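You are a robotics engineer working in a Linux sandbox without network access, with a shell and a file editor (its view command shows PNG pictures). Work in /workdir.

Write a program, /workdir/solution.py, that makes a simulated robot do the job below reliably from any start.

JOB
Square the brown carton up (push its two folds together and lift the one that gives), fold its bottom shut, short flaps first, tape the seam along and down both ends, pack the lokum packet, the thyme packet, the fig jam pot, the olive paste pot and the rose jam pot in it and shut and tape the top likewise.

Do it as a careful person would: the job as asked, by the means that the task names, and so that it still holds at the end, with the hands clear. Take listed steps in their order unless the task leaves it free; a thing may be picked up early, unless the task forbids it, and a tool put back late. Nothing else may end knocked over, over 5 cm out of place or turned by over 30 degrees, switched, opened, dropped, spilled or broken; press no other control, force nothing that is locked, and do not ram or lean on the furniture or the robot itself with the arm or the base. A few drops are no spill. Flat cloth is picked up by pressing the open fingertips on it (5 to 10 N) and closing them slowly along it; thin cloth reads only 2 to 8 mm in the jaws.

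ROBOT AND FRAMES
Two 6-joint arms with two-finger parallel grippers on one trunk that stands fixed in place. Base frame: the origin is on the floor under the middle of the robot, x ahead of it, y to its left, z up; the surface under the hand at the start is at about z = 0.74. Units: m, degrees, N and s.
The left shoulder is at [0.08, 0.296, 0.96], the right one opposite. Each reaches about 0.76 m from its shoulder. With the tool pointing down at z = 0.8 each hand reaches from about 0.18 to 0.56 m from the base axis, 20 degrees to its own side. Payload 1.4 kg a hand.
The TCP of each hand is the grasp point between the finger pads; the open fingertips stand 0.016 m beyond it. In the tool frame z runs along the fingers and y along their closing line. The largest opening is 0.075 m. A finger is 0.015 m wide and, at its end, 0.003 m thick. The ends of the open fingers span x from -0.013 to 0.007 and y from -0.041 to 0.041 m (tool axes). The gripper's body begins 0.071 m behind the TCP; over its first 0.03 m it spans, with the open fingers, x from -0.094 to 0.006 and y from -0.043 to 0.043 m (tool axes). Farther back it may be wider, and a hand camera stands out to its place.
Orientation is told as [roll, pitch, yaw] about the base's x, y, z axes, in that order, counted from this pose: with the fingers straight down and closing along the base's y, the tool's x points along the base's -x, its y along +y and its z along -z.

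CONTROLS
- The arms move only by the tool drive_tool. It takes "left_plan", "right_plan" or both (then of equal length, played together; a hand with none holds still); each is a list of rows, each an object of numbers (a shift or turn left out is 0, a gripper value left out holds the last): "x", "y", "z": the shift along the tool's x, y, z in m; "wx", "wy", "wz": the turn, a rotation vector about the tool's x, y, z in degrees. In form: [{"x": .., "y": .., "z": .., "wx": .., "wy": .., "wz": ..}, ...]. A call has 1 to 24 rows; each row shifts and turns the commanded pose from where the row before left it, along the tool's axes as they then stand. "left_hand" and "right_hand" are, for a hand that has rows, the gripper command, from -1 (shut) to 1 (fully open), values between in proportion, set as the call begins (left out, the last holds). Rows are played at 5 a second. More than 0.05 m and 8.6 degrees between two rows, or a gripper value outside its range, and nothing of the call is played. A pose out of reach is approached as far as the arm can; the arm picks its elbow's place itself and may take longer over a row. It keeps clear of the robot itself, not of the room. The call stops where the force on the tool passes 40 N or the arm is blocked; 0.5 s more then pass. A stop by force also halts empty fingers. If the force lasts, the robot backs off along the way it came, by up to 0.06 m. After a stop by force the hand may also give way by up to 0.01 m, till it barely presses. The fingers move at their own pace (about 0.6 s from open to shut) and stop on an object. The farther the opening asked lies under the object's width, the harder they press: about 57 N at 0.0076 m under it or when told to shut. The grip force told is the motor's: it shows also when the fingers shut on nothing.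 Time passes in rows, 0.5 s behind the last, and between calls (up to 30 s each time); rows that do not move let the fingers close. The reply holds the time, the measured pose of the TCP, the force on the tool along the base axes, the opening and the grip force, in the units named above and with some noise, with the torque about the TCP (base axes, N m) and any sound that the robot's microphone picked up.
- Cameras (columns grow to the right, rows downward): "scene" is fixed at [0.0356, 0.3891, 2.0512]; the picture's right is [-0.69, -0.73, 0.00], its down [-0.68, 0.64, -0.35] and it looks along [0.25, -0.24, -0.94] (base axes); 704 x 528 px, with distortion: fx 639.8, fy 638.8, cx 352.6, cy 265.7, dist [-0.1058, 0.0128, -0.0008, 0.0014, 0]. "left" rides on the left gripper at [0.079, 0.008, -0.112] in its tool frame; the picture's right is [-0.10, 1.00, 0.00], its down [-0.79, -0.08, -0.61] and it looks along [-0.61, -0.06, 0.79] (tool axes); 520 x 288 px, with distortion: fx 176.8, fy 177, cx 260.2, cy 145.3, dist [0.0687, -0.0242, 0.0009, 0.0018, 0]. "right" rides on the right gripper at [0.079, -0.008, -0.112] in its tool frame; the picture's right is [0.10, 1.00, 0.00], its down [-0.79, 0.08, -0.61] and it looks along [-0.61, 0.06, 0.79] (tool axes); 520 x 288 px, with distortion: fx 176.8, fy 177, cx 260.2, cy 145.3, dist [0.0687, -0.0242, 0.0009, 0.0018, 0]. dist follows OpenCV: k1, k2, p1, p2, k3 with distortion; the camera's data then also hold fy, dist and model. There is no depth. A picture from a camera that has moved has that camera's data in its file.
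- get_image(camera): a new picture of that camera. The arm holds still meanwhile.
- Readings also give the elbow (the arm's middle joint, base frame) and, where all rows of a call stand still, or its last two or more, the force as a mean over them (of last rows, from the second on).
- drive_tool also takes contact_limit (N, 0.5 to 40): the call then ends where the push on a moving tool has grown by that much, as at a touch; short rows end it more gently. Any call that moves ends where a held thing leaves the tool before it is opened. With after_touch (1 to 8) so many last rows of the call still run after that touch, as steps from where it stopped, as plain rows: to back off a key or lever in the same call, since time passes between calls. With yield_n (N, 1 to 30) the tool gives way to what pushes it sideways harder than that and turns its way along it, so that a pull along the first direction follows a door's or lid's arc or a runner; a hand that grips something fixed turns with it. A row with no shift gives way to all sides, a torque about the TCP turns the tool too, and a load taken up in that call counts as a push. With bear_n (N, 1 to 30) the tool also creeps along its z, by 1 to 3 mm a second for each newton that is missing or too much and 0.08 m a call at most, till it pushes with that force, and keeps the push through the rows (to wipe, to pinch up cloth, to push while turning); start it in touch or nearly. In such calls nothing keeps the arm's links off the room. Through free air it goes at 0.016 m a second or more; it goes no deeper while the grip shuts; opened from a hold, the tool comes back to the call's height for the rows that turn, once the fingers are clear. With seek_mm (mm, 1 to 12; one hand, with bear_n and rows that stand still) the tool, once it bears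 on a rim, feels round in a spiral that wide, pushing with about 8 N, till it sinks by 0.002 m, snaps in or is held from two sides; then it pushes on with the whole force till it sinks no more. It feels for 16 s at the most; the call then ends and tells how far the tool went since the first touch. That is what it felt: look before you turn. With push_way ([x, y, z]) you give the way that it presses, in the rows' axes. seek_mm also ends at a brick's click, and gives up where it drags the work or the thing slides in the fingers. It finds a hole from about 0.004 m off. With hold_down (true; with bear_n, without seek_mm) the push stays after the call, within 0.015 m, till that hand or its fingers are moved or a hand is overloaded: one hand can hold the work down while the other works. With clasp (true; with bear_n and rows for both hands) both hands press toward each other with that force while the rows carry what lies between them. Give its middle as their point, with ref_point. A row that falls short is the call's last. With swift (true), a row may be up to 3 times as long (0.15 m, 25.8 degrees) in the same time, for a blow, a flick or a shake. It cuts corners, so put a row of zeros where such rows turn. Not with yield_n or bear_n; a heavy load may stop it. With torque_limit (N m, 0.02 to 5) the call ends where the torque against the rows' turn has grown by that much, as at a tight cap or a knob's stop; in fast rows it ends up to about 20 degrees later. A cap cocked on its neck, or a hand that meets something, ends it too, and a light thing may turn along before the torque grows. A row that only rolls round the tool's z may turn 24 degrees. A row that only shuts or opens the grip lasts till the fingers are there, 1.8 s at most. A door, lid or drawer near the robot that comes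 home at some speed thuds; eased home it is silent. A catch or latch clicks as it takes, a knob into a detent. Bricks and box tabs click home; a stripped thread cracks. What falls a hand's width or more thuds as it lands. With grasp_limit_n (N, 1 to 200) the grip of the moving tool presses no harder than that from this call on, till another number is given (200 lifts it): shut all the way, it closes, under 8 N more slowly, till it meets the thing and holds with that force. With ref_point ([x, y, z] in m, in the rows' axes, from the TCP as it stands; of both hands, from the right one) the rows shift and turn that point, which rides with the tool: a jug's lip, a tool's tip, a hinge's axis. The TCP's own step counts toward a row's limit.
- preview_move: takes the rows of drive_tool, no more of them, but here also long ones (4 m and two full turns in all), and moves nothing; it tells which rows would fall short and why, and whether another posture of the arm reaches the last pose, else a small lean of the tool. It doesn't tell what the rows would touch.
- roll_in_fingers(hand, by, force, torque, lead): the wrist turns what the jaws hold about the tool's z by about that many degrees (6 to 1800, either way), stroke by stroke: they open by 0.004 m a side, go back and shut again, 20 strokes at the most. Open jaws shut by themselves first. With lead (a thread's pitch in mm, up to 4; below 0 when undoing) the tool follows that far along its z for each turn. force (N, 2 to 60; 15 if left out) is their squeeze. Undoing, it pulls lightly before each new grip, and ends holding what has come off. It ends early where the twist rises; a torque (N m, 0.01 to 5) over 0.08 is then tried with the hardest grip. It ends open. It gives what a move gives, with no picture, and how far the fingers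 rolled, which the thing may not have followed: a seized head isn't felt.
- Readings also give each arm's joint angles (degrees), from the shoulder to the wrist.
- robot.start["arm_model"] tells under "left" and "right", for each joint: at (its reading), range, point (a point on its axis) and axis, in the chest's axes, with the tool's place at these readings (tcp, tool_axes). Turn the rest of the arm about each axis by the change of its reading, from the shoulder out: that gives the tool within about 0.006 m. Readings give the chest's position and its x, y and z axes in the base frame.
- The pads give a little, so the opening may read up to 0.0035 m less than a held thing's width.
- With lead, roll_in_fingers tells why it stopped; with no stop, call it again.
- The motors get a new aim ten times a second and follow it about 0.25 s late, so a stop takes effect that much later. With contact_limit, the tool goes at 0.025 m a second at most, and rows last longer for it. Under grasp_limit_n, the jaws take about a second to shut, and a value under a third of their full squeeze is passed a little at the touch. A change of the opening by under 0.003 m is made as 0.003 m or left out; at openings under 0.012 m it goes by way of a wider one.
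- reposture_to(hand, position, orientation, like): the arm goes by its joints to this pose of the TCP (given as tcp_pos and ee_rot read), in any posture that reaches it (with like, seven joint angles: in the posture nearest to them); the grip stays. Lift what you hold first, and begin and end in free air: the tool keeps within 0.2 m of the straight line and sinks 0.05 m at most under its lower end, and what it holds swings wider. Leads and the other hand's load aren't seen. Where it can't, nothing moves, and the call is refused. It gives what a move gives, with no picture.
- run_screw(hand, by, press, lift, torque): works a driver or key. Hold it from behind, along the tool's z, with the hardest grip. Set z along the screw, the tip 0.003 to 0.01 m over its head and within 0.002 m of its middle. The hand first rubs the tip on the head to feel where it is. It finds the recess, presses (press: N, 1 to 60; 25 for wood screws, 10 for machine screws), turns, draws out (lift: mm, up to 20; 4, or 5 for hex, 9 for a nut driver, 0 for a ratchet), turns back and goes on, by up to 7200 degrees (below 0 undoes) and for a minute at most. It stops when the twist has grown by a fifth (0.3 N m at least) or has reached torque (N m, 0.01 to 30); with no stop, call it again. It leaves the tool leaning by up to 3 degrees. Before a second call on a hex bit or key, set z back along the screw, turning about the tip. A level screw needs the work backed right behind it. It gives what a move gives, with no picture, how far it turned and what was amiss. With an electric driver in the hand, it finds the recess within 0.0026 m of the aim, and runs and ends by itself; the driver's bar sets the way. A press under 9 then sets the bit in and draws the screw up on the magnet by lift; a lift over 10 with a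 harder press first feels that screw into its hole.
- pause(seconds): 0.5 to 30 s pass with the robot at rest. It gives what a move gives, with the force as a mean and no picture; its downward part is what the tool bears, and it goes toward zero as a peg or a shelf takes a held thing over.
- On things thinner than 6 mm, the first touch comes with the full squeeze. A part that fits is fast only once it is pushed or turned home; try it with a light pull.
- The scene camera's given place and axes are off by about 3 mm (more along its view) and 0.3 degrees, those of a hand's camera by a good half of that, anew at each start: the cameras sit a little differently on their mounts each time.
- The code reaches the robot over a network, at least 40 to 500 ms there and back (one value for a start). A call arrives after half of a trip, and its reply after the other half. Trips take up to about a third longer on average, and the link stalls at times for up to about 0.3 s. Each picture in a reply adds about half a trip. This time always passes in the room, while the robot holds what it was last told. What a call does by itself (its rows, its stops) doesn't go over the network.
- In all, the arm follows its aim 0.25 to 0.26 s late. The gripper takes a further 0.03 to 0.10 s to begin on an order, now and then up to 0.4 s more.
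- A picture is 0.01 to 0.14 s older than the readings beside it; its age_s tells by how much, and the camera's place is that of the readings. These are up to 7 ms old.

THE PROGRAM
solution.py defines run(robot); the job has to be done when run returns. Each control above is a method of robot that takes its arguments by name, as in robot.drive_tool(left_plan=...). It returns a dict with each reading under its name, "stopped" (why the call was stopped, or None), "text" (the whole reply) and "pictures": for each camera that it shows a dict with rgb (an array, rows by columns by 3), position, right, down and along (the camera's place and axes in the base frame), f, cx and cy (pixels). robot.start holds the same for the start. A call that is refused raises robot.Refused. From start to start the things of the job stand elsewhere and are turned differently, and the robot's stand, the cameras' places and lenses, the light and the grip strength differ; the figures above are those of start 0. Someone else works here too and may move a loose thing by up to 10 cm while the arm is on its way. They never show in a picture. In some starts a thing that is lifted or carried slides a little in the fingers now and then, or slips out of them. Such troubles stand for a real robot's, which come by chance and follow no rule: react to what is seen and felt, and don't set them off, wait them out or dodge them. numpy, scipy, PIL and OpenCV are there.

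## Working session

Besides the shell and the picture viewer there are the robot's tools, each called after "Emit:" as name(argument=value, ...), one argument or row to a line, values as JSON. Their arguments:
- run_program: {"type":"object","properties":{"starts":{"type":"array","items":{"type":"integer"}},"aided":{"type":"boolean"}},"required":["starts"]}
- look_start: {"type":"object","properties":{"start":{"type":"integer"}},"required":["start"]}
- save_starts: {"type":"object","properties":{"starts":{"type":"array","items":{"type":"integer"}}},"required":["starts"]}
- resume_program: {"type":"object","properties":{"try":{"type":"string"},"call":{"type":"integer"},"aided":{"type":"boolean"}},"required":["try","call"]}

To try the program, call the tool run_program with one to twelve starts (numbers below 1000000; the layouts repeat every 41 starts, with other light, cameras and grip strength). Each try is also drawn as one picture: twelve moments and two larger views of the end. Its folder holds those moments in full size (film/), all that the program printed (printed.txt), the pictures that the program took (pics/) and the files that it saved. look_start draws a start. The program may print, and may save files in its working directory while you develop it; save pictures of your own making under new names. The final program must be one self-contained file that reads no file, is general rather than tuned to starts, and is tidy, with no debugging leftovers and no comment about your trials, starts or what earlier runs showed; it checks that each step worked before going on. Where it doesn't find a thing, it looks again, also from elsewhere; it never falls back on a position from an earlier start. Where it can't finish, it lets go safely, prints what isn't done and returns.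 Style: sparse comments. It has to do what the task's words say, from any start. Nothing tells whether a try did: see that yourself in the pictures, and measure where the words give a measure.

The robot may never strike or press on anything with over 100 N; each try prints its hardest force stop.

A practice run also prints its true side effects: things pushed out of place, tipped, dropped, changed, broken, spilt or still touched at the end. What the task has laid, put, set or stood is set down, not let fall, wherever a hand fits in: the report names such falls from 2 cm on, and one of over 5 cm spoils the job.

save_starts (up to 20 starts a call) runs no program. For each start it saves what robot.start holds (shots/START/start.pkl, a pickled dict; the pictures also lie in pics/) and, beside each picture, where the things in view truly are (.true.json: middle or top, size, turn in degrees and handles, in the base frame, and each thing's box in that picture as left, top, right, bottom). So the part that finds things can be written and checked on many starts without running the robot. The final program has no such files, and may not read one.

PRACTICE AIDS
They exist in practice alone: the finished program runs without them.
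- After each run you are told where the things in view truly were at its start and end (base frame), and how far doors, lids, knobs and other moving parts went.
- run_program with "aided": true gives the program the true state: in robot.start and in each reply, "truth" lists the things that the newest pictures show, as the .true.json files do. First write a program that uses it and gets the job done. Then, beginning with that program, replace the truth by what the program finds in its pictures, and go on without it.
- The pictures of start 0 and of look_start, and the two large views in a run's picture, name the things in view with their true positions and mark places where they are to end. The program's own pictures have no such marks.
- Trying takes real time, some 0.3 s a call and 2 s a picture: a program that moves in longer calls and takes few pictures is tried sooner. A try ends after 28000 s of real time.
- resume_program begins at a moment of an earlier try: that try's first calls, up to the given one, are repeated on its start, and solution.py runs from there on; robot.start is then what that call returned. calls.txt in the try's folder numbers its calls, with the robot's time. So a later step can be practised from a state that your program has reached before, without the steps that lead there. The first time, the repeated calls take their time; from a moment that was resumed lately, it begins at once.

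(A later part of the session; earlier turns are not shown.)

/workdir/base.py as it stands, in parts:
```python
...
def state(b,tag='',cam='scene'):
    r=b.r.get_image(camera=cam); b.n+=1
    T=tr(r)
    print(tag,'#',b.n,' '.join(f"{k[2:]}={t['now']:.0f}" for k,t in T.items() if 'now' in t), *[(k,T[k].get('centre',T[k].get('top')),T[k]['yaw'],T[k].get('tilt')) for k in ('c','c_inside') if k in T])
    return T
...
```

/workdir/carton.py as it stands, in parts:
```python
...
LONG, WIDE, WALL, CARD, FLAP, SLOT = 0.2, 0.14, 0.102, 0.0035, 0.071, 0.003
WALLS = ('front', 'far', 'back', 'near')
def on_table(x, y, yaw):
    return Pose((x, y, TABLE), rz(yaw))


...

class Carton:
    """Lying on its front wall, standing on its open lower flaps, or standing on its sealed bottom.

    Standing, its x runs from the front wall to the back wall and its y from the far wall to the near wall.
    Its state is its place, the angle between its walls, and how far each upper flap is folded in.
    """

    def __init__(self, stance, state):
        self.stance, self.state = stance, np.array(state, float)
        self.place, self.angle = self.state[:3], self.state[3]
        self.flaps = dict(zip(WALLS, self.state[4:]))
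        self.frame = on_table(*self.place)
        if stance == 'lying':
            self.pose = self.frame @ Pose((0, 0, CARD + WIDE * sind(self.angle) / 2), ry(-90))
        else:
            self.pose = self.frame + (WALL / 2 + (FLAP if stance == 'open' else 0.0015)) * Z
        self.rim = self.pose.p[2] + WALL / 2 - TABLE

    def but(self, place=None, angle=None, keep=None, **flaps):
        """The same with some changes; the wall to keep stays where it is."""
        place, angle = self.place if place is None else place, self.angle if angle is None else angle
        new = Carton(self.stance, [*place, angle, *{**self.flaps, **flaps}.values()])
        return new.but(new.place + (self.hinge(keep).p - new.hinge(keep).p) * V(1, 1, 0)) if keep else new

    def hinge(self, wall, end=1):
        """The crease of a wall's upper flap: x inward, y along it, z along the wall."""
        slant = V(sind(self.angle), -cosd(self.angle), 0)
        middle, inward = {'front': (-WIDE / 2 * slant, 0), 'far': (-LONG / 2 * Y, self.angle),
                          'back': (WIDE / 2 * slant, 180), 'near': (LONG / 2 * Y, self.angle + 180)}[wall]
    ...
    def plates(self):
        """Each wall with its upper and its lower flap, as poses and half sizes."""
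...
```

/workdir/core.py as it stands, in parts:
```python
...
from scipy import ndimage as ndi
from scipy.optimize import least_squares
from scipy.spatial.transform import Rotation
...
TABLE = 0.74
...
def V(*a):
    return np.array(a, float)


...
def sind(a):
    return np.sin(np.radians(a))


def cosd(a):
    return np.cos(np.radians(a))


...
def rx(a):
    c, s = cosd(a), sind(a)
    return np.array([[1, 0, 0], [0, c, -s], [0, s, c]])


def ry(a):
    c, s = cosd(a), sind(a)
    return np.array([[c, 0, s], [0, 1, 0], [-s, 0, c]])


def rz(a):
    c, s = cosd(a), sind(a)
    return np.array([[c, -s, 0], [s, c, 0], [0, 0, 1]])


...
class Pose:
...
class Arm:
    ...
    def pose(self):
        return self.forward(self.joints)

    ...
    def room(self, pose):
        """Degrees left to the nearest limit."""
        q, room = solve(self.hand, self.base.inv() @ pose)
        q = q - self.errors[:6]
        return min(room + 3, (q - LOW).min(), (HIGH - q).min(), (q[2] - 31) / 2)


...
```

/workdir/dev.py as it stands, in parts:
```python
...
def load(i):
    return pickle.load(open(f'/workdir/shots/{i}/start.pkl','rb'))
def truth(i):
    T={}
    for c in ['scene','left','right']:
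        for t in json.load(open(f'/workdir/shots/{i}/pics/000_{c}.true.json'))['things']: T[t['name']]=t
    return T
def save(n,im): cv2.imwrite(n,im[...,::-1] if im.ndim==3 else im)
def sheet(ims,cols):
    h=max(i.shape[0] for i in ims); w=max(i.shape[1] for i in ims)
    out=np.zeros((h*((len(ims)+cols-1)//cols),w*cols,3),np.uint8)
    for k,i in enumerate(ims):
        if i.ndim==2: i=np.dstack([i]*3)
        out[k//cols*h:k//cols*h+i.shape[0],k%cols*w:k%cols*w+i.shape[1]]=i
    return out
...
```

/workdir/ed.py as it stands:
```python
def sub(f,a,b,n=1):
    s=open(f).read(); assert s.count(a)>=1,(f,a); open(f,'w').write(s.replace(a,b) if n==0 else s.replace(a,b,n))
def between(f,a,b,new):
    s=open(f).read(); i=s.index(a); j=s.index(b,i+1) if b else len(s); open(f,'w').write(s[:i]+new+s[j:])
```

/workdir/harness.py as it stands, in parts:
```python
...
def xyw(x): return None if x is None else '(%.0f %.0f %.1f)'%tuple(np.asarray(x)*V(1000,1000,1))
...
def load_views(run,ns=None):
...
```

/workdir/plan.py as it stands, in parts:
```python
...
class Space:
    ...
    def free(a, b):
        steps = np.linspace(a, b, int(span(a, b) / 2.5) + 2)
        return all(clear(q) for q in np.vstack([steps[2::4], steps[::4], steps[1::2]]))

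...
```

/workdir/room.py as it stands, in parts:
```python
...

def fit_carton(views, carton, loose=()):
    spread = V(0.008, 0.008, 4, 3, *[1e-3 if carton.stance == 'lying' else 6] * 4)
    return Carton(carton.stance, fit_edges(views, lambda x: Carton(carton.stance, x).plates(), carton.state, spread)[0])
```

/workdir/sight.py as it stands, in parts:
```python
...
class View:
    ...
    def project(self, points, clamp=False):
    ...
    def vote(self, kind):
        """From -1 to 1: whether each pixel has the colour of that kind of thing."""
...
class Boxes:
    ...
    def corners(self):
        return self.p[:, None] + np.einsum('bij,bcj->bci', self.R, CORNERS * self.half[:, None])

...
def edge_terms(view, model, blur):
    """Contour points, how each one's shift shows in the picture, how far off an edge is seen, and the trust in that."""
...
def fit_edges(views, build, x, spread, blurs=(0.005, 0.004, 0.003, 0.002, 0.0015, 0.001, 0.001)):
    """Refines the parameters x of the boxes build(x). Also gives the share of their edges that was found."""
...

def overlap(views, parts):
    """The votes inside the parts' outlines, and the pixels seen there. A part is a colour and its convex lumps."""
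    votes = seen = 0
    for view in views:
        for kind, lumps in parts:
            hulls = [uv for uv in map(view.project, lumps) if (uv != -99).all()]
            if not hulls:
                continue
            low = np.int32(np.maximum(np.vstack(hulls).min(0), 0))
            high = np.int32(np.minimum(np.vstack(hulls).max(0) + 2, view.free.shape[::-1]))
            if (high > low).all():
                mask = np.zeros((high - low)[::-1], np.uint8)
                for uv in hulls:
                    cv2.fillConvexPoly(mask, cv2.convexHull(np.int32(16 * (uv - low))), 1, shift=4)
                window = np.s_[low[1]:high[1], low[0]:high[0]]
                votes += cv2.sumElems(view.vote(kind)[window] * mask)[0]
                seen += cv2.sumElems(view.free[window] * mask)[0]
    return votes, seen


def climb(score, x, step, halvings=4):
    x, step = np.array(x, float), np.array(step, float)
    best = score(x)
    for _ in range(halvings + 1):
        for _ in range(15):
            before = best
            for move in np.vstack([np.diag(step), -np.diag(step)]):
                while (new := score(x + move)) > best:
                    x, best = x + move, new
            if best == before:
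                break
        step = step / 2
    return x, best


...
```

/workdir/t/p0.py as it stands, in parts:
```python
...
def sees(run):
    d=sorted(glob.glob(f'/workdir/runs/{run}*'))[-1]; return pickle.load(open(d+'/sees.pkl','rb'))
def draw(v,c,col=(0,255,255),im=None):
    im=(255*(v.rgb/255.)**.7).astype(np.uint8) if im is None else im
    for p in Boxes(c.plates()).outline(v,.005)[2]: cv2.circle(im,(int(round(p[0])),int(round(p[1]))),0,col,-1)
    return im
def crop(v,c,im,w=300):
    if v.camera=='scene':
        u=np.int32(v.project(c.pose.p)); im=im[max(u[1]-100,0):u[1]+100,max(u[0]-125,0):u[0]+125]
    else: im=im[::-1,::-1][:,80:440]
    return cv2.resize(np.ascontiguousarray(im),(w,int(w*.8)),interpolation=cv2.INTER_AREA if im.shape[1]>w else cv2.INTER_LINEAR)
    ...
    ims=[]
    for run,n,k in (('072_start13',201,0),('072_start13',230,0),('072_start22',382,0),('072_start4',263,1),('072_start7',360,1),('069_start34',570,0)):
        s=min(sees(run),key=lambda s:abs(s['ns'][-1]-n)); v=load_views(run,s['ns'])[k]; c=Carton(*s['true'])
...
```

View /workdir/v/a.png

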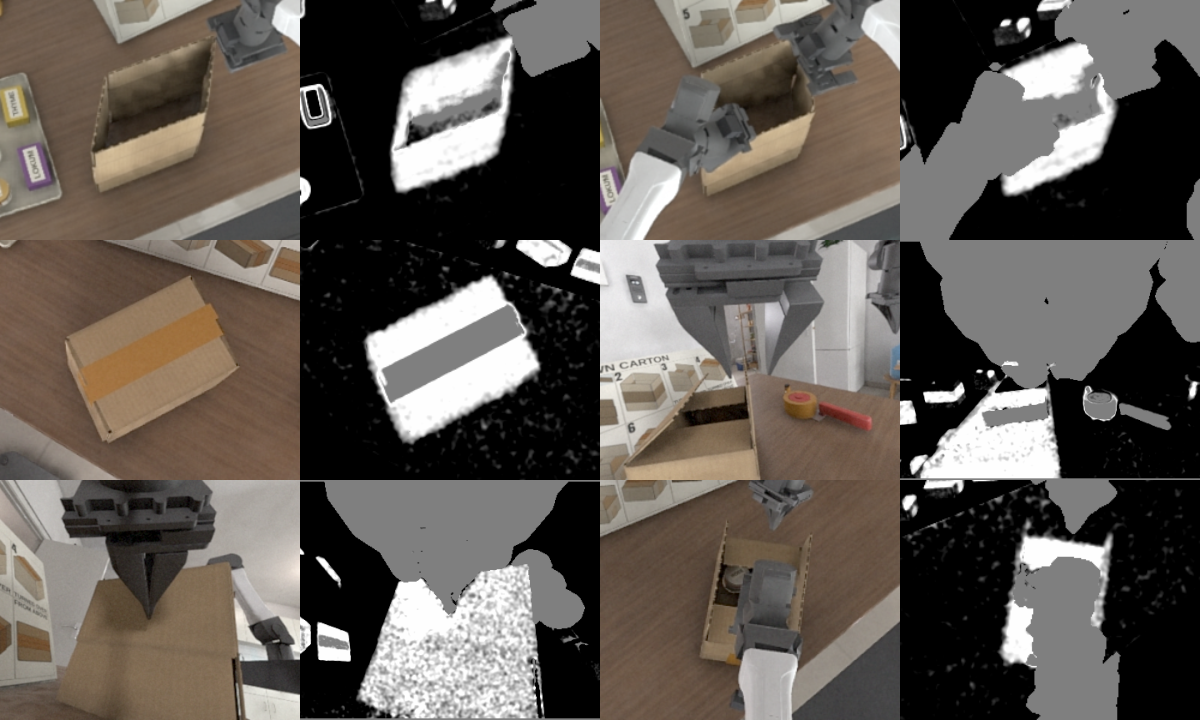

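```bash
cd /workdir && cat > t/e1.py <<'E'
import sys; sys.path.insert(0,'/workdir')
from ed import *
between('carton.py','class Carton:','    def but(',
'''class Carton:
    """Lying on its front wall, standing on its open lower flaps, tipped from there onto its far wall, or standing on its sealed bottom.

    Standing, its x runs from the front wall to the back wall and its y from the far wall to the near wall.
    Its state is its place, the angle between its walls, and how far each upper flap is folded in.
    """

    def __init__(self, stance, state):
        self.stance, self.state = stance, np.array(state, float)
        self.place, self.angle = self.state[:3], self.state[3]
        self.flaps = dict(zip(WALLS, self.state[4:]))
        self.frame = on_table(*self.place)
        if stance == 'lying':
            self.pose = self.frame @ Pose((0, 0, CARD + WIDE * sind(self.angle) / 2), ry(-90))
        elif stance == 'tipped':
            self.pose = self.frame @ Pose((0, 0, CARD + LONG / 2), rx(90) @ rz(90 - self.angle))
        else:
            self.pose = self.frame + (WALL / 2 + (FLAP if stance == 'open' else 0.0015)) * Z
        self.rim = self.pose.p[2] + WALL / 2 - TABLE

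''')
between('sight.py','def overlap(views, parts):','def climb(',
'''def overlap(views, parts):
    """The votes inside the parts' outlines, and the pixels seen there. A part is a colour and its convex lumps."""
    votes = seen = 0
    for view, (kind, lumps) in product(views, parts):
        hulls = [uv for uv in view.project(np.array(lumps)) if (uv != -99).all()]
        if not hulls:
            continue
        low = np.int32(np.maximum(np.min(hulls, axis=(0, 1)), 0))
        high = np.int32(np.minimum(np.max(hulls, axis=(0, 1)) + 2, view.free.shape[::-1]))
        if (high > low).all():
            mask = np.zeros((high - low)[::-1], np.uint8)
            for uv in hulls:
                cv2.fillConvexPoly(mask, cv2.convexHull(np.int32(16 * (uv - low))), 1, shift=4)
            window = np.s_[low[1]:high[1], low[0]:high[0]]
            votes += cv2.sumElems(view.vote(kind)[window] * mask)[0]
            seen += cv2.sumElems(view.free[window] * mask)[0]
    return votes, seen


''')
between('room.py','def fit_carton(',None,
'''def refine(views, carton, blurs):
    spread = V(0.008, 0.008, 4, 3, *[1e-3 if carton.stance in ('lying', 'tipped') else 6] * 4)
    return Carton(carton.stance, fit_edges(views, lambda x: Carton(carton.stance, x).plates(), carton.state, spread, blurs)[0])


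def silhouette(views, carton):
    return overlap(views, [('card', Boxes(carton.plates()).corners())])


def likeness(views, carton, blur=0.002):
    """How well the carton explains the views, in pixels."""
    model = Boxes(carton.plates())
    trusts = [terms[4] for view in views if (terms := edge_terms(view, model, blur))]
    return silhouette(views, carton)[0] + EDGE * sum((trust - BASE).sum() for trust in trusts)


EDGE, BASE, PRIOR = 40, 0.5, 2


def fit_carton(views, carton, loose=()):
    """The carton as the views show it. The angles named as loose may be far from what was expected."""
    def shaped(x):
        return found.but(x[:3], x[3])

    def outline(x):
        return silhouette(views, shaped(x))[0] - 10 * np.linalg.norm((x - carton.state[:4]) * V(1000, 1000, 2, 1)) * (2 <= x[3] or 1e3)

    found = carton
    for steps, blur in ((V(0.016, 0.016, 6, 12), 0.003), (V(0.004, 0.004, 2, 4), 0.0015)):
        found = shaped(climb(outline, found.state[:4], steps * V(1, 1, 1, 'angle' in loose), 1)[0])
        for wall in set(loose) & set(WALLS):
            angles = carton.flaps[wall] + np.arange(-150, 150, 2500 * blur)
            found = max((found.but(**{wall: angle}) for angle in angles if -50 < angle < 118),
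                        key=lambda other: likeness(views, other, blur) - PRIOR * abs(other.flaps[wall] - carton.flaps[wall]))
        found = refine(views, found, blur * V(1.5, 1, 0.7))
        if not loose:
            return refine(views, found, (0.0015, 0.001, 0.001))
    return found
''')
E
python t/e1.py; cat > t/p1.py <<'E'
import sys; sys.path.insert(0,'/workdir'); sys.path.insert(0,'/workdir/t')
from p0 import *
import room, multiprocessing as mp
def cs(c): return f"{c.stance[0]}{xyw(c.place)} {c.angle:.0f}"+('' if c.stance=='lying' else ' '+','.join(f'{a:.0f}' for a in c.flaps.values()))
def cases(runs,flt=lambda s:True):
    return [(os.path.basename(d),s) for r in runs for d in sorted(glob.glob(f'/workdir/runs/{r}*')) if os.path.exists(d+'/sees.pkl') for s in pickle.load(open(d+'/sees.pkl','rb')) if s['true'] and flt(s)]
def isbad(c,t):
    d=c.state-t.state; f=abs(d[4:])*(np.minimum(c.state[4:],t.state[4:])<V(999,78,999,78))
    return np.hypot(*d[:2])>.013 or abs(d[2])>4 or abs(d[3])>6 or (f>10).any()
def one(a):
    (run,s),mode=a; views=load_views(run,s['ns']); t=Carton(*s['true']); p=Carton(*s['pred']); rng=np.random.default_rng(s['ns'][0])
    if p.stance!=t.stance: return None
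    if mode=='move':
        a=rng.uniform(0,360); p=p.but(p.place+V(cosd(a),sind(a),0)*rng.uniform(.04,.1)+V(0,0,rng.uniform(-20,20)))
    if mode=='flap':
        p=p.but(**{w:(0 if t.flaps[w]>35 else 52 if w in('front','back') else 88) for w in s['loose'] if w in WALLS})
    t0=time.process_time(); c=room.fit_carton(views,p,s['loose'])
    return run,s,c,t,time.process_time()-t0,p
def evaluate(C,mode,show=14):
    cv2.setNumThreads(1)
    with mp.Pool(2) as P: R=[r for r in P.map(one,[(c,mode) for c in C],4) if r]
    B=[r for r in R if r[2] is None or isbad(r[2],r[3])]
    print(mode,len(B),'bad of',len(R),'cpu %.2f'%np.mean([r[4] for r in R]))
    for run,s,c,t,_,p in B[:show]: print(' ',run[:3]+run[9:],s['ns'][-1],len(s['ns']),s['who'].split('/')[-1][:10],cs(t),'|',c and cs(c))
    return R
if __name__=='__main__':
    C=cases(['069','072'])
    for mode in sys.argv[1:]:
        evaluate([c for c in C if mode!='flap' or set(c[1]['loose'])&set(WALLS)][::3 if mode=='move' else 1],mode)
E
OMP_NUM_THREADS=1 OPENBLAS_NUM_THREADS=1 timeout 570 python t/p1.py same flap move
```

```text
same 7 bad of 146 cpu 0.37
  06934 371 2 turn_over o(437 -86 56.4) 87 90,92,90,90 | o(433 -84 56.4) 86 78,90,92,82
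  06934 715 3 tape s(425 -86 48.0) 93 90,90,90,90 | s(420 -83 48.1) 93 81,87,75,90
  07213 230 3 fold_short o(409 -139 1.4) 69 -3,2,-2,0 | o(418 -152 3.0) 70 -8,13,6,-0
  07222 382 3 tape o(433 -105 57.5) 87 90,90,90,90 | o(433 -101 58.0) 88 99,91,49,90
  07222 386 2 turn_over o(433 -104 57.5) 87 90,90,90,90 | o(433 -100 58.3) 86 87,86,79,90
  0724 372 3 tape o(422 -108 57.3) 87 90,90,90,90 | o(423 -102 57.9) 88 25,84,72,82
  0724 376 2 turn_over o(423 -108 57.4) 87 90,90,90,90 | o(426 -101 57.3) 87 71,87,100,70
flap 8 bad of 30 cpu 1.26
  06934 715 3 tape s(425 -86 48.0) 93 90,90,90,90 | s(420 -84 48.0) 93 85,83,33,90
  07213 230 3 fold_short o(409 -139 1.4) 69 -3,2,-2,0 | o(418 -152 3.0) 70 -8,13,6,-0
  07213 241 3 fold_short o(418 -125 0.9) 82 -2,47,-5,0 | o(424 -133 -3.9) 79 -7,51,-1,-2
  07213 252 3 fold_short o(421 -120 1.0) 87 -0,85,-4,0 | o(420 -120 -0.9) 83 -5,71,-3,2
  07222 382 3 tape o(433 -105 57.5) 87 90,90,90,90 | o(432 -100 57.7) 87 34,91,49,90
  0724 198 3 fold_short o(410 -134 -0.8) 87 -3,84,1,83 | o(411 -128 -0.3) 87 -4,117,4,-7
  0724 372 3 tape o(422 -108 57.3) 87 90,90,90,90 | o(422 -130 71.0) 90 22,85,34,86
  0727 232 2 fold_back_ o(418 -82 54.7) 87 -1,96,53,95 | o(424 -84 53.9) 87 1,85,7,92
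move 24 bad of 50 cpu 0.33
  06934 371 2 turn_over o(437 -86 56.4) 87 90,92,90,90 | o(433 -84 56.4) 86 77,90,92,82
  06934 468 2 pack_good s(367 -45 41.1) 93 -1,-40,1,-37 | s(377 -56 41.0) 97 -2,-38,2,-38
  06934 532 2 pack_good s(364 -48 39.4) 93 -1,-40,1,-37 | s(423 -124 36.7) 91 -2,-50,3,-33
  06934 622 3 fold_longs s(420 -88 45.7) 93 -2,91,90,93 | s(410 -108 31.9) 92 3,93,88,94
  06934 659 2 hold_flaps s(425 -86 48.0) 93 83,90,88,90 | s(422 -62 66.4) 93 89,90,88,90
  07213 120 2 drag l(427 -124 -29.5) 2 | l(514 -139 -14.5) 3
  07213 139 2 spin_flat l(434 -109 -29.4) 2 | l(363 -154 -26.4) 1
  07213 164 3 pin l(433 -85 -5.8) 2 | l(489 -67 -0.3) -0
  07213 230 3 fold_short o(409 -139 1.4) 69 -3,2,-2,0 | o(418 -150 -1.0) 68 -5,16,4,-0
  07213 256 3 take_flap o(421 -120 0.8) 87 -0,85,-4,0 | o(431 -131 5.7) 87 -7,80,3,3
  07213 296 2 shift o(417 -75 56.0) 87 -1,70,-4,110 | o(437 -65 68.6) 82 -2,73,-0,114
  07213 318 2 bend_long o(418 -75 56.2) 87 -2,94,26,94 | o(431 -88 64.6) 88 -1,99,26,101
  07213 341 2 bend_long o(417 -79 55.9) 87 -2,91,53,88 | o(467 -117 55.8) 91 2,88,51,96
  07222 101 2 spin_flat l(444 -105 9.5) 2 | l(484 -168 2.0) 0
```

```bash
cd /workdir && cat > t/p2.py <<'E'
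import sys; sys.path.insert(0,'/workdir'); sys.path.insert(0,'/workdir/t')
from p1 import *
mode=sys.argv[1]; ims=[]
for a in sys.argv[2:]:
    r,n=a.split(':'); run=r[:3]+'_start'+r[3:]; s=min(sees(run),key=lambda s:abs(s['ns'][-1]-int(n))); _,_,c,t,_,p=one(((run,s),mode)); views=load_views(run,s['ns'])
    t2=room.refine(views,t,(.004,.003,.002,.001)); c=c or p
    print(a,cs(t2),'|',cs(c),[(round(room.silhouette([v],t2)[0]),round(room.silhouette([v],c)[0])) for v in views],[round(room.likeness([v],t2)-room.silhouette([v],t2)[0]-room.likeness([v],c)+room.silhouette([v],c)[0]) for v in views])
    for v in views: ims.append(crop(v,t,draw(v,c,(255,0,0),draw(v,t2)),380))
save('/workdir/v/a.png',sheet(ims,3))
E
python t/p2.py move 07213:341 07213:296 06934:532 ; python t/p2.py flap 0727:232 0724:198 07213:230
```

```text
07213:341 o(417 -81 55.8) 84 0,93,54,92 | o(467 -117 55.8) 91 2,88,51,96 [(3963, 1324), (10060, 8863)] [3393, 1666]
07213:296 o(420 -79 55.3) 87 -0,71,-1,112 | o(437 -65 68.6) 82 -2,73,-0,114 [(2542, 1589), (13346, 11772)] [2197, 3072]
06934:532 s(363 -45 38.7) 93 -2,-39,2,-40 | s(423 -124 36.7) 91 -2,-50,3,-33 [(1004, 291), (9657, 6500)] [1604, 3005]
0727:232 o(423 -84 54.6) 87 1,98,56,95 | o(424 -84 53.9) 87 1,85,7,92 [(4405, 4412), (11458, 11295)] [205, -263]
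0724:198 o(411 -128 -0.4) 87 -4,87,4,82 | o(411 -128 -0.3) 87 -4,117,4,-7 [(10230, 10022), (13797, 13755), (30460, 30469)] [343, -252, 1477]
07213:230 o(413 -143 1.2) 69 -5,-1,1,3 | o(418 -152 3.0) 70 -8,13,6,-0 [(4217, 4107), (17443, 17643), (17901, 17421)] [1820, 458, 1537]
```

View /workdir/v/a.png

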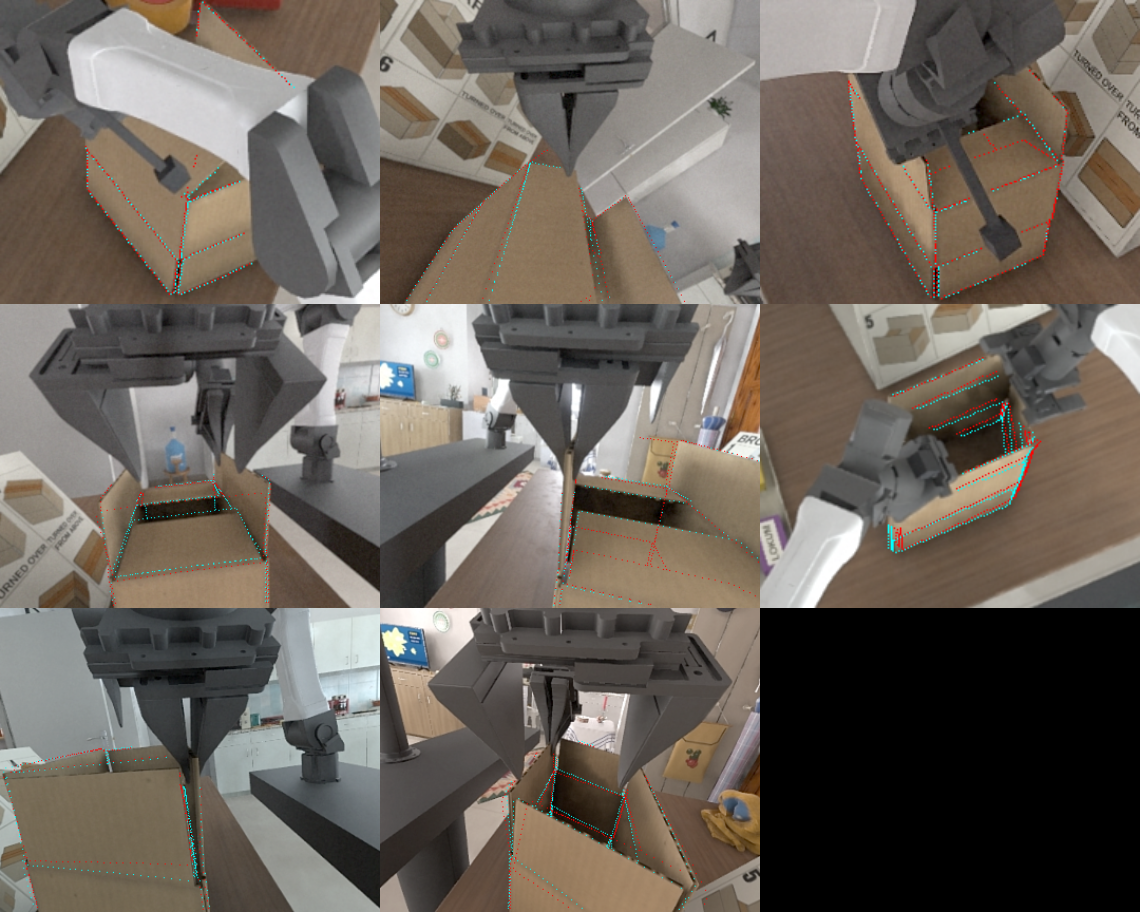

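```bash
cd /workdir && cat > t/e1.py <<'E'
import sys; sys.path.insert(0,'/workdir')
from ed import *
between('room.py','def refine(',None,
'''def refine(views, carton, blurs=(0.005, 0.004, 0.003, 0.002, 0.0015, 0.001)):
    spread = V(0.008, 0.008, 4, 3, *[6 if carton.stance in ('open', 'sealed') and abs(angle - 90) > 3 else 1e-3 for angle in carton.state[4:]])
    return Carton(carton.stance, fit_edges(views, lambda x: Carton(carton.stance, x).plates(), carton.state, spread, blurs)[0])


def silhouette(views, carton, grown=0):
    return V(*overlap(views, [('card', Boxes((pose, half + grown) for pose, half in carton.plates()).corners())]))


def likeness(views, carton, blur=0.0015):
    """How well the carton explains the views, in pixels."""
    model = Boxes(carton.plates())
    trusts = [terms[4] for view in views if (terms := edge_terms(view, model, blur))]
    return silhouette(views, carton)[0] + EDGE * sum((trust - BASE).sum() for trust in trusts)


def misfit(views, carton):
    """How much of the carton's outline is not card, and how much card lies just outside it."""
    inside, around = silhouette(views, carton, -0.001), silhouette(views, carton, 0.016) - silhouette(views, carton, 0.004)
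    return (inside[1] - inside[0]) / (inside[1] + 1), (around[1] + around[0]) / (around[1] + 1), inside[1]


EDGE, BASE, PRIOR = 40, 0.55, 2


def fit_flaps(views, carton, walls):
    """Tries these flaps at all angles, on the carton as each view by itself shows it."""
    own = [refine([view], carton, (0.002, 0.0015, 0.001)) for view in views]
    for wall in walls:
        def worth(angle):
            return sum(likeness([view], one.but(**{wall: angle})) for view, one in zip(views, own)) - PRIOR * abs(angle - carton.flaps[wall])

        angle = max(np.arange(-6 if wall in ('front', 'back') else -50, 113, 4), key=worth)
        carton, own = carton.but(**{wall: angle}), [one.but(**{wall: angle}) for one in own]
    return carton


def fit_carton(views, carton, loose=()):
    """The carton as the views show it, or None. The angles named as loose may be far from what was expected."""
    def outline(x):
        return 3 * np.linalg.norm((x - carton.state[:4]) * V(1000, 1000, 2, 2)) - silhouette(views, carton.but(x[:3], x[3]))[0]

    def from_start(x):
        simplex = x + np.vstack([0 * x, np.diag((0.02, 0.02, 8, 12 * ('angle' in loose)))])
        x = minimize(outline, x, method='Nelder-Mead', options={'initial_simplex': simplex, 'maxfev': 90, 'fatol': 15, 'xatol': 2}).x
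        return refine(views, carton.but(x[:3], x[3]))

    found = max(refine(views, carton), from_start(carton.state[:4]), key=partial(likeness, views))
    if walls := [wall for wall in WALLS if wall in loose]:
        found = refine(views, fit_flaps(views, found, walls), (0.002, 0.0015, 0.001))
    if WIDE_SEARCH:
        starts = [carton.state[:4] + V(x, y, yaw, 0) for x, y, yaw in product(*[np.linspace(-0.1, 0.1, 9)] * 2, (0, -20, 20))]
        found = max(found, *map(from_start, sorted(starts, key=outline)[:4]), key=partial(likeness, views))
    return found
WIDE_SEARCH=False
''')
sub('core.py','from scipy.optimize import least_squares','from scipy.optimize import minimize')
sub('t/p1.py',"    return run,s,c,t,time","    if c: c.misfit=room.misfit(views,c)\n    return run,s,c,t,time")
sub('t/p1.py',"c and cs(c))","c and cs(c),c and np.round(c.misfit,2))\n    G=np.array([r[2].misfit for r in R if r[2] and not isbad(r[2],r[3])]); print('  good',np.percentile(G,[0,50,90,98,100],axis=0).T.round(2).tolist())")
sub('t/p1.py',"    if mode=='move':","    if s['who'].endswith('tape') or 'turn_over' in s['who'] and p.stance=='open': s=dict(s,loose=()); p=p.but(front=90,back=90,near=90,far=90)\n    if mode=='move':")
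sub('t/p1.py',"C=cases(['069','072'])","C=cases(['069','072']); room.WIDE_SEARCH=bool(os.environ.get('WS'))")
E
python t/e1.py; grep -n least_squares core.py carton.py plan.py sight.py eyes.py room.py work.py table.py steps.py; export OMP_NUM_THREADS=1 OPENBLAS_NUM_THREADS=1; timeout 570 python t/p1.py same flap move; WS=1 python t/p1.py move
```

```text
same 1 bad of 146 cpu 0.41
  07213 230 3 fold_short o(409 -139 1.4) 69 -3,2,-2,0 | o(427 -170 19.4) 105 -12,68,13,-6 [    0.27     0.28 49833.  ]
  good [[0.01, 0.19, 0.38, 0.55, 0.74], [0.01, 0.13, 0.26, 0.34, 0.4], [7209.0, 34558.0, 61219.6, 85066.76, 91134.0]]
flap 3 bad of 30 cpu 0.94
  07213 230 3 fold_short o(409 -139 1.4) 69 -3,2,-2,0 | o(427 -170 19.4) 105 -12,68,13,-6 [    0.27     0.28 49833.  ]
  0724 198 3 fold_short o(410 -134 -0.8) 87 -3,84,1,83 | o(410 -128 -0.3) 87 -5,111,4,-7 [    0.16     0.18 63927.  ]
  0727 232 2 fold_back_ o(418 -82 54.7) 87 -1,96,53,95 | o(423 -85 54.8) 86 2,90,5,90 [    0.45     0.17 29047.  ]
  good [[0.08, 0.21, 0.37, 0.56, 0.74], [0.06, 0.13, 0.25, 0.3, 0.34], [7209.0, 35062.0, 61023.0, 66745.8, 70287.0]]
move 5 bad of 50 cpu 0.44
  06934 468 2 pack_good s(367 -45 41.1) 93 -1,-40,1,-37 | s(334 -12 44.6) 95 1,-38,1,-38 [    0.75     2.24 23864.  ]
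  07222 187 3 fold_short o(408 -134 0.1) 87 -3,104,0,0 | o(412 -125 1.2) 96 -3,107,6,-9 [    0.39     0.12 62414.  ]
  07222 322 2 hold_flaps o(418 -92 54.9) 87 46,90,53,89 | o(418 -92 6.3) 91 41,90,52,92 [    0.51     0.37 28701.  ]
  0724 177 3 take_flap o(408 -134 -0.4) 87 -2,112,1,0 | o(448 -141 -35.7) 86 -3,114,2,-1 [    0.28     0.33 68140.  ]
  0724 380 2 turn_over o(423 -108 57.4) 87 90,90,90,90 | o(420 -119 44.8) 87 90,90,90,90 [    0.25     0.37 52047.  ]
  good [[0.02, 0.17, 0.35, 0.4, 0.56], [0.01, 0.15, 0.25, 0.31, 0.4], [13756.0, 38352.0, 58249.4, 66288.44, 72393.0]]
move 0 bad of 50 cpu 1.42
  good [[0.02, 0.18, 0.35, 0.56, 0.65], [0.01, 0.15, 0.26, 0.4, 0.4], [13753.0, 38580.0, 61425.4, 68365.2, 72393.0]]
```

```bash
cd /workdir && cat > t/p3.py <<'E'
import sys; sys.path.insert(0,'/workdir'); sys.path.insert(0,'/workdir/t')
from p1 import *
for run,n,w in (('072_start4',198,'near'),('072_start7',232,'back'),('072_start22',187,'far')):
    s=min(sees(run),key=lambda s:abs(s['ns'][-1]-n)); views=load_views(run,s['ns']); t=room.refine(views,Carton(*s['true']))
    A=range(-10,116,6); print(run,w,round(t.flaps[w]),list(A))
    for v in views:
        o=room.refine([v],t,(.002,.0015,.001)); S=np.array([room.silhouette([v],o.but(**{w:a}))[0] for a in A]); L=np.array([room.likeness([v],o.but(**{w:a})) for a in A])-S
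        print(' ',v.camera[0],'S',np.int32((S-S.max())/10).tolist()); print('    E',np.int32((L-L.max())/10).tolist())
        tr=edge_terms(v,Boxes(o.plates()),.0015)[4]; tw=edge_terms(v,Boxes(o.but(o.place+V(.013,.013,0)).plates()),.0015)[4]; print('    trust',np.percentile(tr,[10,30,50,70,90]).round(2),np.percentile(tw,[10,30,50,70,90]).round(2))
E
python t/p3.py
```

```text
072_start4 near 87 [-10, -4, 2, 8, 14, 20, 26, 32, 38, 44, 50, 56, 62, 68, 74, 80, 86, 92, 98, 104, 110]
  s S [0, 0, 0, 0, 0, 0, 0, 0, 0, 0, 0, 0, 0, 0, 0, 0, 0, 0, 0, 0, 0]
    E [0, 0, 0, 0, 0, 0, 0, 0, 0, 0, 0, 0, 0, 0, 0, 0, 0, 0, 0, 0, 0]
    trust [0.46 0.81 0.87 0.9  0.91] [0.01 0.14 0.35 0.62 0.89]
  l S [-4, 0, 0, 0, 0, 0, 0, 0, 0, 0, 0, 0, 0, 0, 0, 0, 0, 0, 0, 0, -1]
    E [0, -8, -50, -46, -51, -67, -71, -68, -94, -104, -106, -80, -33, -57, -52, -41, -7, -62, -80, -119, -134]
    trust [0.01 0.48 0.83 0.88 0.93] [0.   0.01 0.06 0.25 0.66]
  r S [-6, -1, 0, 0, -1, -3, -6, -9, -13, -17, -19, -20, -13, -8, -7, -7, -7, -7, -7, -6, -7]
    E [-49, -46, -44, -48, -54, -55, -58, -55, -53, -51, -57, -59, -59, -57, -38, -27, -32, -24, -29, -33, 0]
    trust [0.34 0.75 0.86 0.89 0.94] [0.   0.05 0.15 0.49 0.93]
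072_start7 back 62 [-10, -4, 2, 8, 14, 20, 26, 32, 38, 44, 50, 56, 62, 68, 74, 80, 86, 92, 98, 104, 110]
  s S [0, 0, 0, 0, 0, 0, 0, 0, 0, 0, 0, 0, 0, 0, 0, 0, 0, 0, 0, 0, 0]
    E [-14, -8, -9, -9, -8, -11, -11, -11, -8, -6, -2, 0, 0, -6, -9, -9, -8, -11, -9, -8, -9]
    trust [0.48 0.73 0.86 0.89 0.92] [0.   0.03 0.23 0.45 0.73]
  l S [-50, -40, -29, -25, -30, -35, -36, -34, -30, -23, -16, -6, 0, 0, -5, -12, -20, -27, -31, -31, -31]
    E [-59, -38, -27, 0, -12, -14, -5, -6, -11, -19, -16, -13, -7, -52, -67, -74, -79, -83, -87, -85, -100]
    trust [0.15 0.5  0.74 0.87 0.91] [0.   0.05 0.15 0.33 0.68]
072_start22 far 106 [-10, -4, 2, 8, 14, 20, 26, 32, 38, 44, 50, 56, 62, 68, 74, 80, 86, 92, 98, 104, 110]
  s S [-165, -164, -163, -163, -163, -163, -157, -132, -107, -85, -65, -48, -31, -17, -6, -1, 0, 0, 0, 0, 0]
    E [-49, -49, -54, -52, -49, -48, -55, -65, -65, -64, -57, -60, -55, -52, -17, -7, 0, -2, -7, -1, 0]
    trust [0.61 0.82 0.85 0.89 0.92] [0.01 0.13 0.4  0.64 0.81]
  l S [-52, -53, -54, -52, -49, -45, -39, -30, -19, -5, 0, 0, 0, 0, 0, 0, 0, 0, 0, 0, 0]
    E [-20, -19, -19, -19, -21, -22, -22, -24, -23, -25, -7, -7, -7, -7, -7, -7, -3, -1, 0, 0, 0]
    trust [0.2  0.79 0.88 0.92 0.93] [0.   0.01 0.2  0.65 0.81]
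  r S [-21, -1, 0, -1, -1, -1, -1, -1, -1, -1, -1, -1, -1, -1, -1, -1, -1, 0, 0, 0, 0]
    E [-89, -75, -100, -107, -123, -130, -128, -123, -116, -104, -82, -79, -78, -65, -56, -42, -43, -31, -35, 0, -29]
    trust [0.28 0.69 0.82 0.86 0.9 ] [0.   0.01 0.09 0.24 0.64]
```

```bash
cd /workdir && cat > t/e1.py <<'E'
import sys; sys.path.insert(0,'/workdir')
from ed import *
between('room.py','def likeness(',None,
'''def likeness(views, carton, wall=None):
    """How well the carton explains the views, in pixels; with a wall, only its flap's edges count."""
    model, total = Boxes(carton.plates()), silhouette(views, carton)[0]
    for index, local, _, _, trust in filter(None, (edge_terms(view, model, 0.0015) for view in views)):
        counts = (index == 3 * WALLS.index(wall) + 1) & (local[:, 2] > -0.7) if wall else 0.5
        total += EDGE * ((trust - BASE) * counts).sum()
    return total


EDGE, BASE, PRIOR = 80, 0.55, 2


def fit_flaps(views, carton, walls):
    """Tries these flaps at all angles, on the carton as each view by itself shows it."""
    own = [refine([view], carton, (0.002, 0.0015, 0.001)) for view in views]
    for wall in walls:
        def worth(angle):
            return sum(likeness([view], one.but(**{wall: angle}), wall) for view, one in zip(views, own)) - PRIOR * abs(angle - carton.flaps[wall])

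        angle = max(np.arange(-6 if wall in ('front', 'back') else -48, 113, 4), key=worth)
        carton, own = carton.but(**{wall: angle}), [one.but(**{wall: angle}) for one in own]
    return refine(views, carton, (0.002, 0.0015, 0.001))


def fit_place(views, carton, loose):
    def outline(x):
        return 3 * np.linalg.norm((x - carton.state[:4]) * V(1000, 1000, 2, 2)) - silhouette(views, carton.but(x[:3], x[3]))[0]

    def from_start(x):
        simplex = x + np.vstack([0 * x, np.diag((0.02, 0.02, 8, -12 * ('angle' in loose)))])
        x = minimize(outline, x, method='Nelder-Mead', options={'initial_simplex': simplex, 'maxfev': 90, 'fatol': 15, 'xatol': 2}).x
        return refine(views, carton.but(x[:3], x[3]))

    found = [refine(views, carton), from_start(carton.state[:4])]
    if np.linalg.norm((found[1].place - carton.place) / V(0.012, 0.012, 5)) > 1:
        starts = [carton.state[:4] + V(x, y, yaw, 0) for x, y, yaw in product(*[np.linspace(-0.1, 0.1, 9)] * 2, (0, -20, 20))]
        found += map(from_start, sorted(starts, key=outline)[:4])
    return max(found, key=partial(likeness, views))


def fit_carton(views, carton, loose=()):
    """The carton as the views show it. The angles named as loose may be far from what was expected."""
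    walls = [wall for wall in WALLS if wall in loose]
    if not walls:
        return fit_place(views, carton, loose)
    guesses = [fit_place(views, guess, loose) for guess in (carton, carton.but(**dict.fromkeys(walls, 0)))]
    return max((fit_flaps(views, guess, walls) for guess in guesses), key=lambda found: likeness(views, found) - PRIOR * abs(found.state - carton.state)[4:].sum())


def misfit(views, carton):
    """The share of the carton's edges that is found, and the mean vote inside it."""
    model, inside = Boxes(carton.plates()), silhouette(views, carton, -0.001)
    trusts = np.concatenate([terms[4] for view in views if (terms := edge_terms(view, model, 0.0015))])
    return trusts.mean(), inside[0] / (inside[1] + 1), len(trusts)
''')
sub('t/p1.py',"; room.WIDE_SEARCH=bool(os.environ.get('WS'))","")
sub('t/p1.py',"[0,50,90,98,100]","[0,2,10,50]")
E
python t/e1.py;  export OMP_NUM_THREADS=1 OPENBLAS_NUM_THREADS=1; timeout 570 python t/p1.py same flap move
```

```text
same 2 bad of 146 cpu 0.68
  07213 252 3 fold_short o(421 -120 1.0) 87 -0,85,-4,0 | o(419 -122 -0.3) 84 -6,74,-3,1 [  0.55   0.68 545.  ]
  0727 232 2 fold_back_ o(418 -82 54.7) 87 -1,96,53,95 | o(423 -84 54.6) 87 2,90,63,90 [  0.66   0.56 296.  ]
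  good [[0.55, 0.58, 0.66, 0.72], [0.26, 0.45, 0.62, 0.81], [195.0, 246.76, 301.3, 421.0]]
flap 3 bad of 30 cpu 2.05
  07213 252 3 fold_short o(421 -120 1.0) 87 -0,85,-4,0 | o(419 -122 -0.3) 84 -6,74,-3,1 [  0.55   0.68 545.  ]
  0724 173 3 fold_short o(408 -134 -0.4) 87 -2,114,1,0 | o(409 -129 -0.4) 87 -4,67,5,-3 [  0.73   0.75 549.  ]
  0727 232 2 fold_back_ o(418 -82 54.7) 87 -1,96,53,95 | o(423 -84 54.6) 87 2,90,63,90 [  0.66   0.56 296.  ]
  good [[0.57, 0.59, 0.63, 0.71], [0.26, 0.45, 0.63, 0.81], [210.0, 241.2, 291.8, 443.0]]
move 0 bad of 50 cpu 1.59
  good [[0.55, 0.57, 0.67, 0.73], [0.35, 0.44, 0.65, 0.82], [249.0, 268.6, 314.8, 425.5]]
```

```bash
cd /workdir; cat > t/q0.py <<'E'
import sys; sys.path.insert(0,'/workdir'); sys.path.insert(0,'/workdir/t')
from p0 import *
ims=[]
for run,ns,name in (('072_start22',(58,59),'lokum packet'),('072_start4',(57,58),'lokum packet'),('072_start7',(58,59),'thyme packet')):
    S=pickle.load(open(f'runs/{run}/shots.pkl','rb')); ns=[s['n'] for s in S if s['n']<=61][-2:]
    for v in load_views(run,ns):
        t=v.truth.get(name) or t; u=np.int32(v.project(V(*t['centre']))); r=45 if v.camera=='scene' else 36
        for im in ((255*(v.rgb/255.)**.7).astype(np.uint8),np.dstack([np.uint8(127+127*v.vote(GOODS[name][0]))]*3)):
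            im=np.pad(im,((60,60),(60,60),(0,0)))[u[1]+60-r:u[1]+60+r,u[0]+60-r:u[0]+60+r]; ims.append(cv2.resize(im,(250,250),interpolation=cv2.INTER_CUBIC))
save('/workdir/v/a.png',sheet(ims,4))
E
python t/q0.py; grep -h ' loc ' runs/072*/log.txt runs/069*/log.txt | grep -v -e tape -e tray | cut -c1-70 | head -40
```

```text
#58 loc lokum (430 178 -75.0) err (6 -4 -1.0)  
#61 loc lokum (430 178 -75.0) err (3 -2 2.0)  
#61 loc thyme (462 62 -75.0) err (1 -1 1.0)  
#61 loc fig j (498 227 -75.0) err (3 -3 0.0)  
#61 loc olive (519 150 -75.0) err (1 -2 0.0)  
#61 loc rose  (540 73 -75.0) err (3 -5 0.0)  
#56 loc lokum (679 345 169.0) err (1 6 -1.0)  
#59 loc lokum (679 345 169.0) err (-10 9 -79.0) BAD 
#59 loc thyme (561 368 169.0) err (2 7 -6.0)  
#59 loc fig j (693 262 169.0) err (1 6 0.0)  
#59 loc olive (614 278 169.0) err (0 6 0.0)  
#59 loc rose  (536 293 169.0) err (3 7 0.0)  
#58 loc lokum (401 393 -75.0) err (-25 -14 15.0) BAD 
#61 loc lokum (401 393 -75.0) err (-4 7 0.0)  
#61 loc thyme (432 277 -75.0) err (-3 6 3.5)  
#61 loc fig j (469 442 -75.0) err (-4 8 0.0)  
#61 loc olive (489 365 -75.0) err (-5 8 0.0)  
#61 loc rose  (510 288 -75.0) err (-2 5 0.0)  
#56 loc lokum (555 394 -168.0) err (6 -3 0.0)  
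#59 loc lokum (555 394 -168.0) err (5 -2 -2.0)  
#59 loc thyme (437 370 -168.0) err (-39 11 58.0) BAD 
#59 loc fig j (600 324 -168.0) err (5 -5 0.0)  
#59 loc olive (521 308 -168.0) err (5 -2 0.0)  
#59 loc rose  (443 292 -168.0) err (5 -1 0.0)  
#436 loc thyme (571 278 -77.0) err (-1 2 -1.5)  
#458 loc lokum (545 395 -77.0) err (-2 2 -0.5)  
#479 loc fig j (579 386 -77.0) err (2 6 0.0)  
#482 loc fig j (566 363 -77.0) err (-0 -0 0.0)  
#485 loc fig j (566 363 -77.0) err (-2 2 0.0)  
#504 loc rose  (651 285 -76.0) err (1 -0 0.0)  
#524 loc olive (631 363 -76.0) err (-2 0 0.0)  
```

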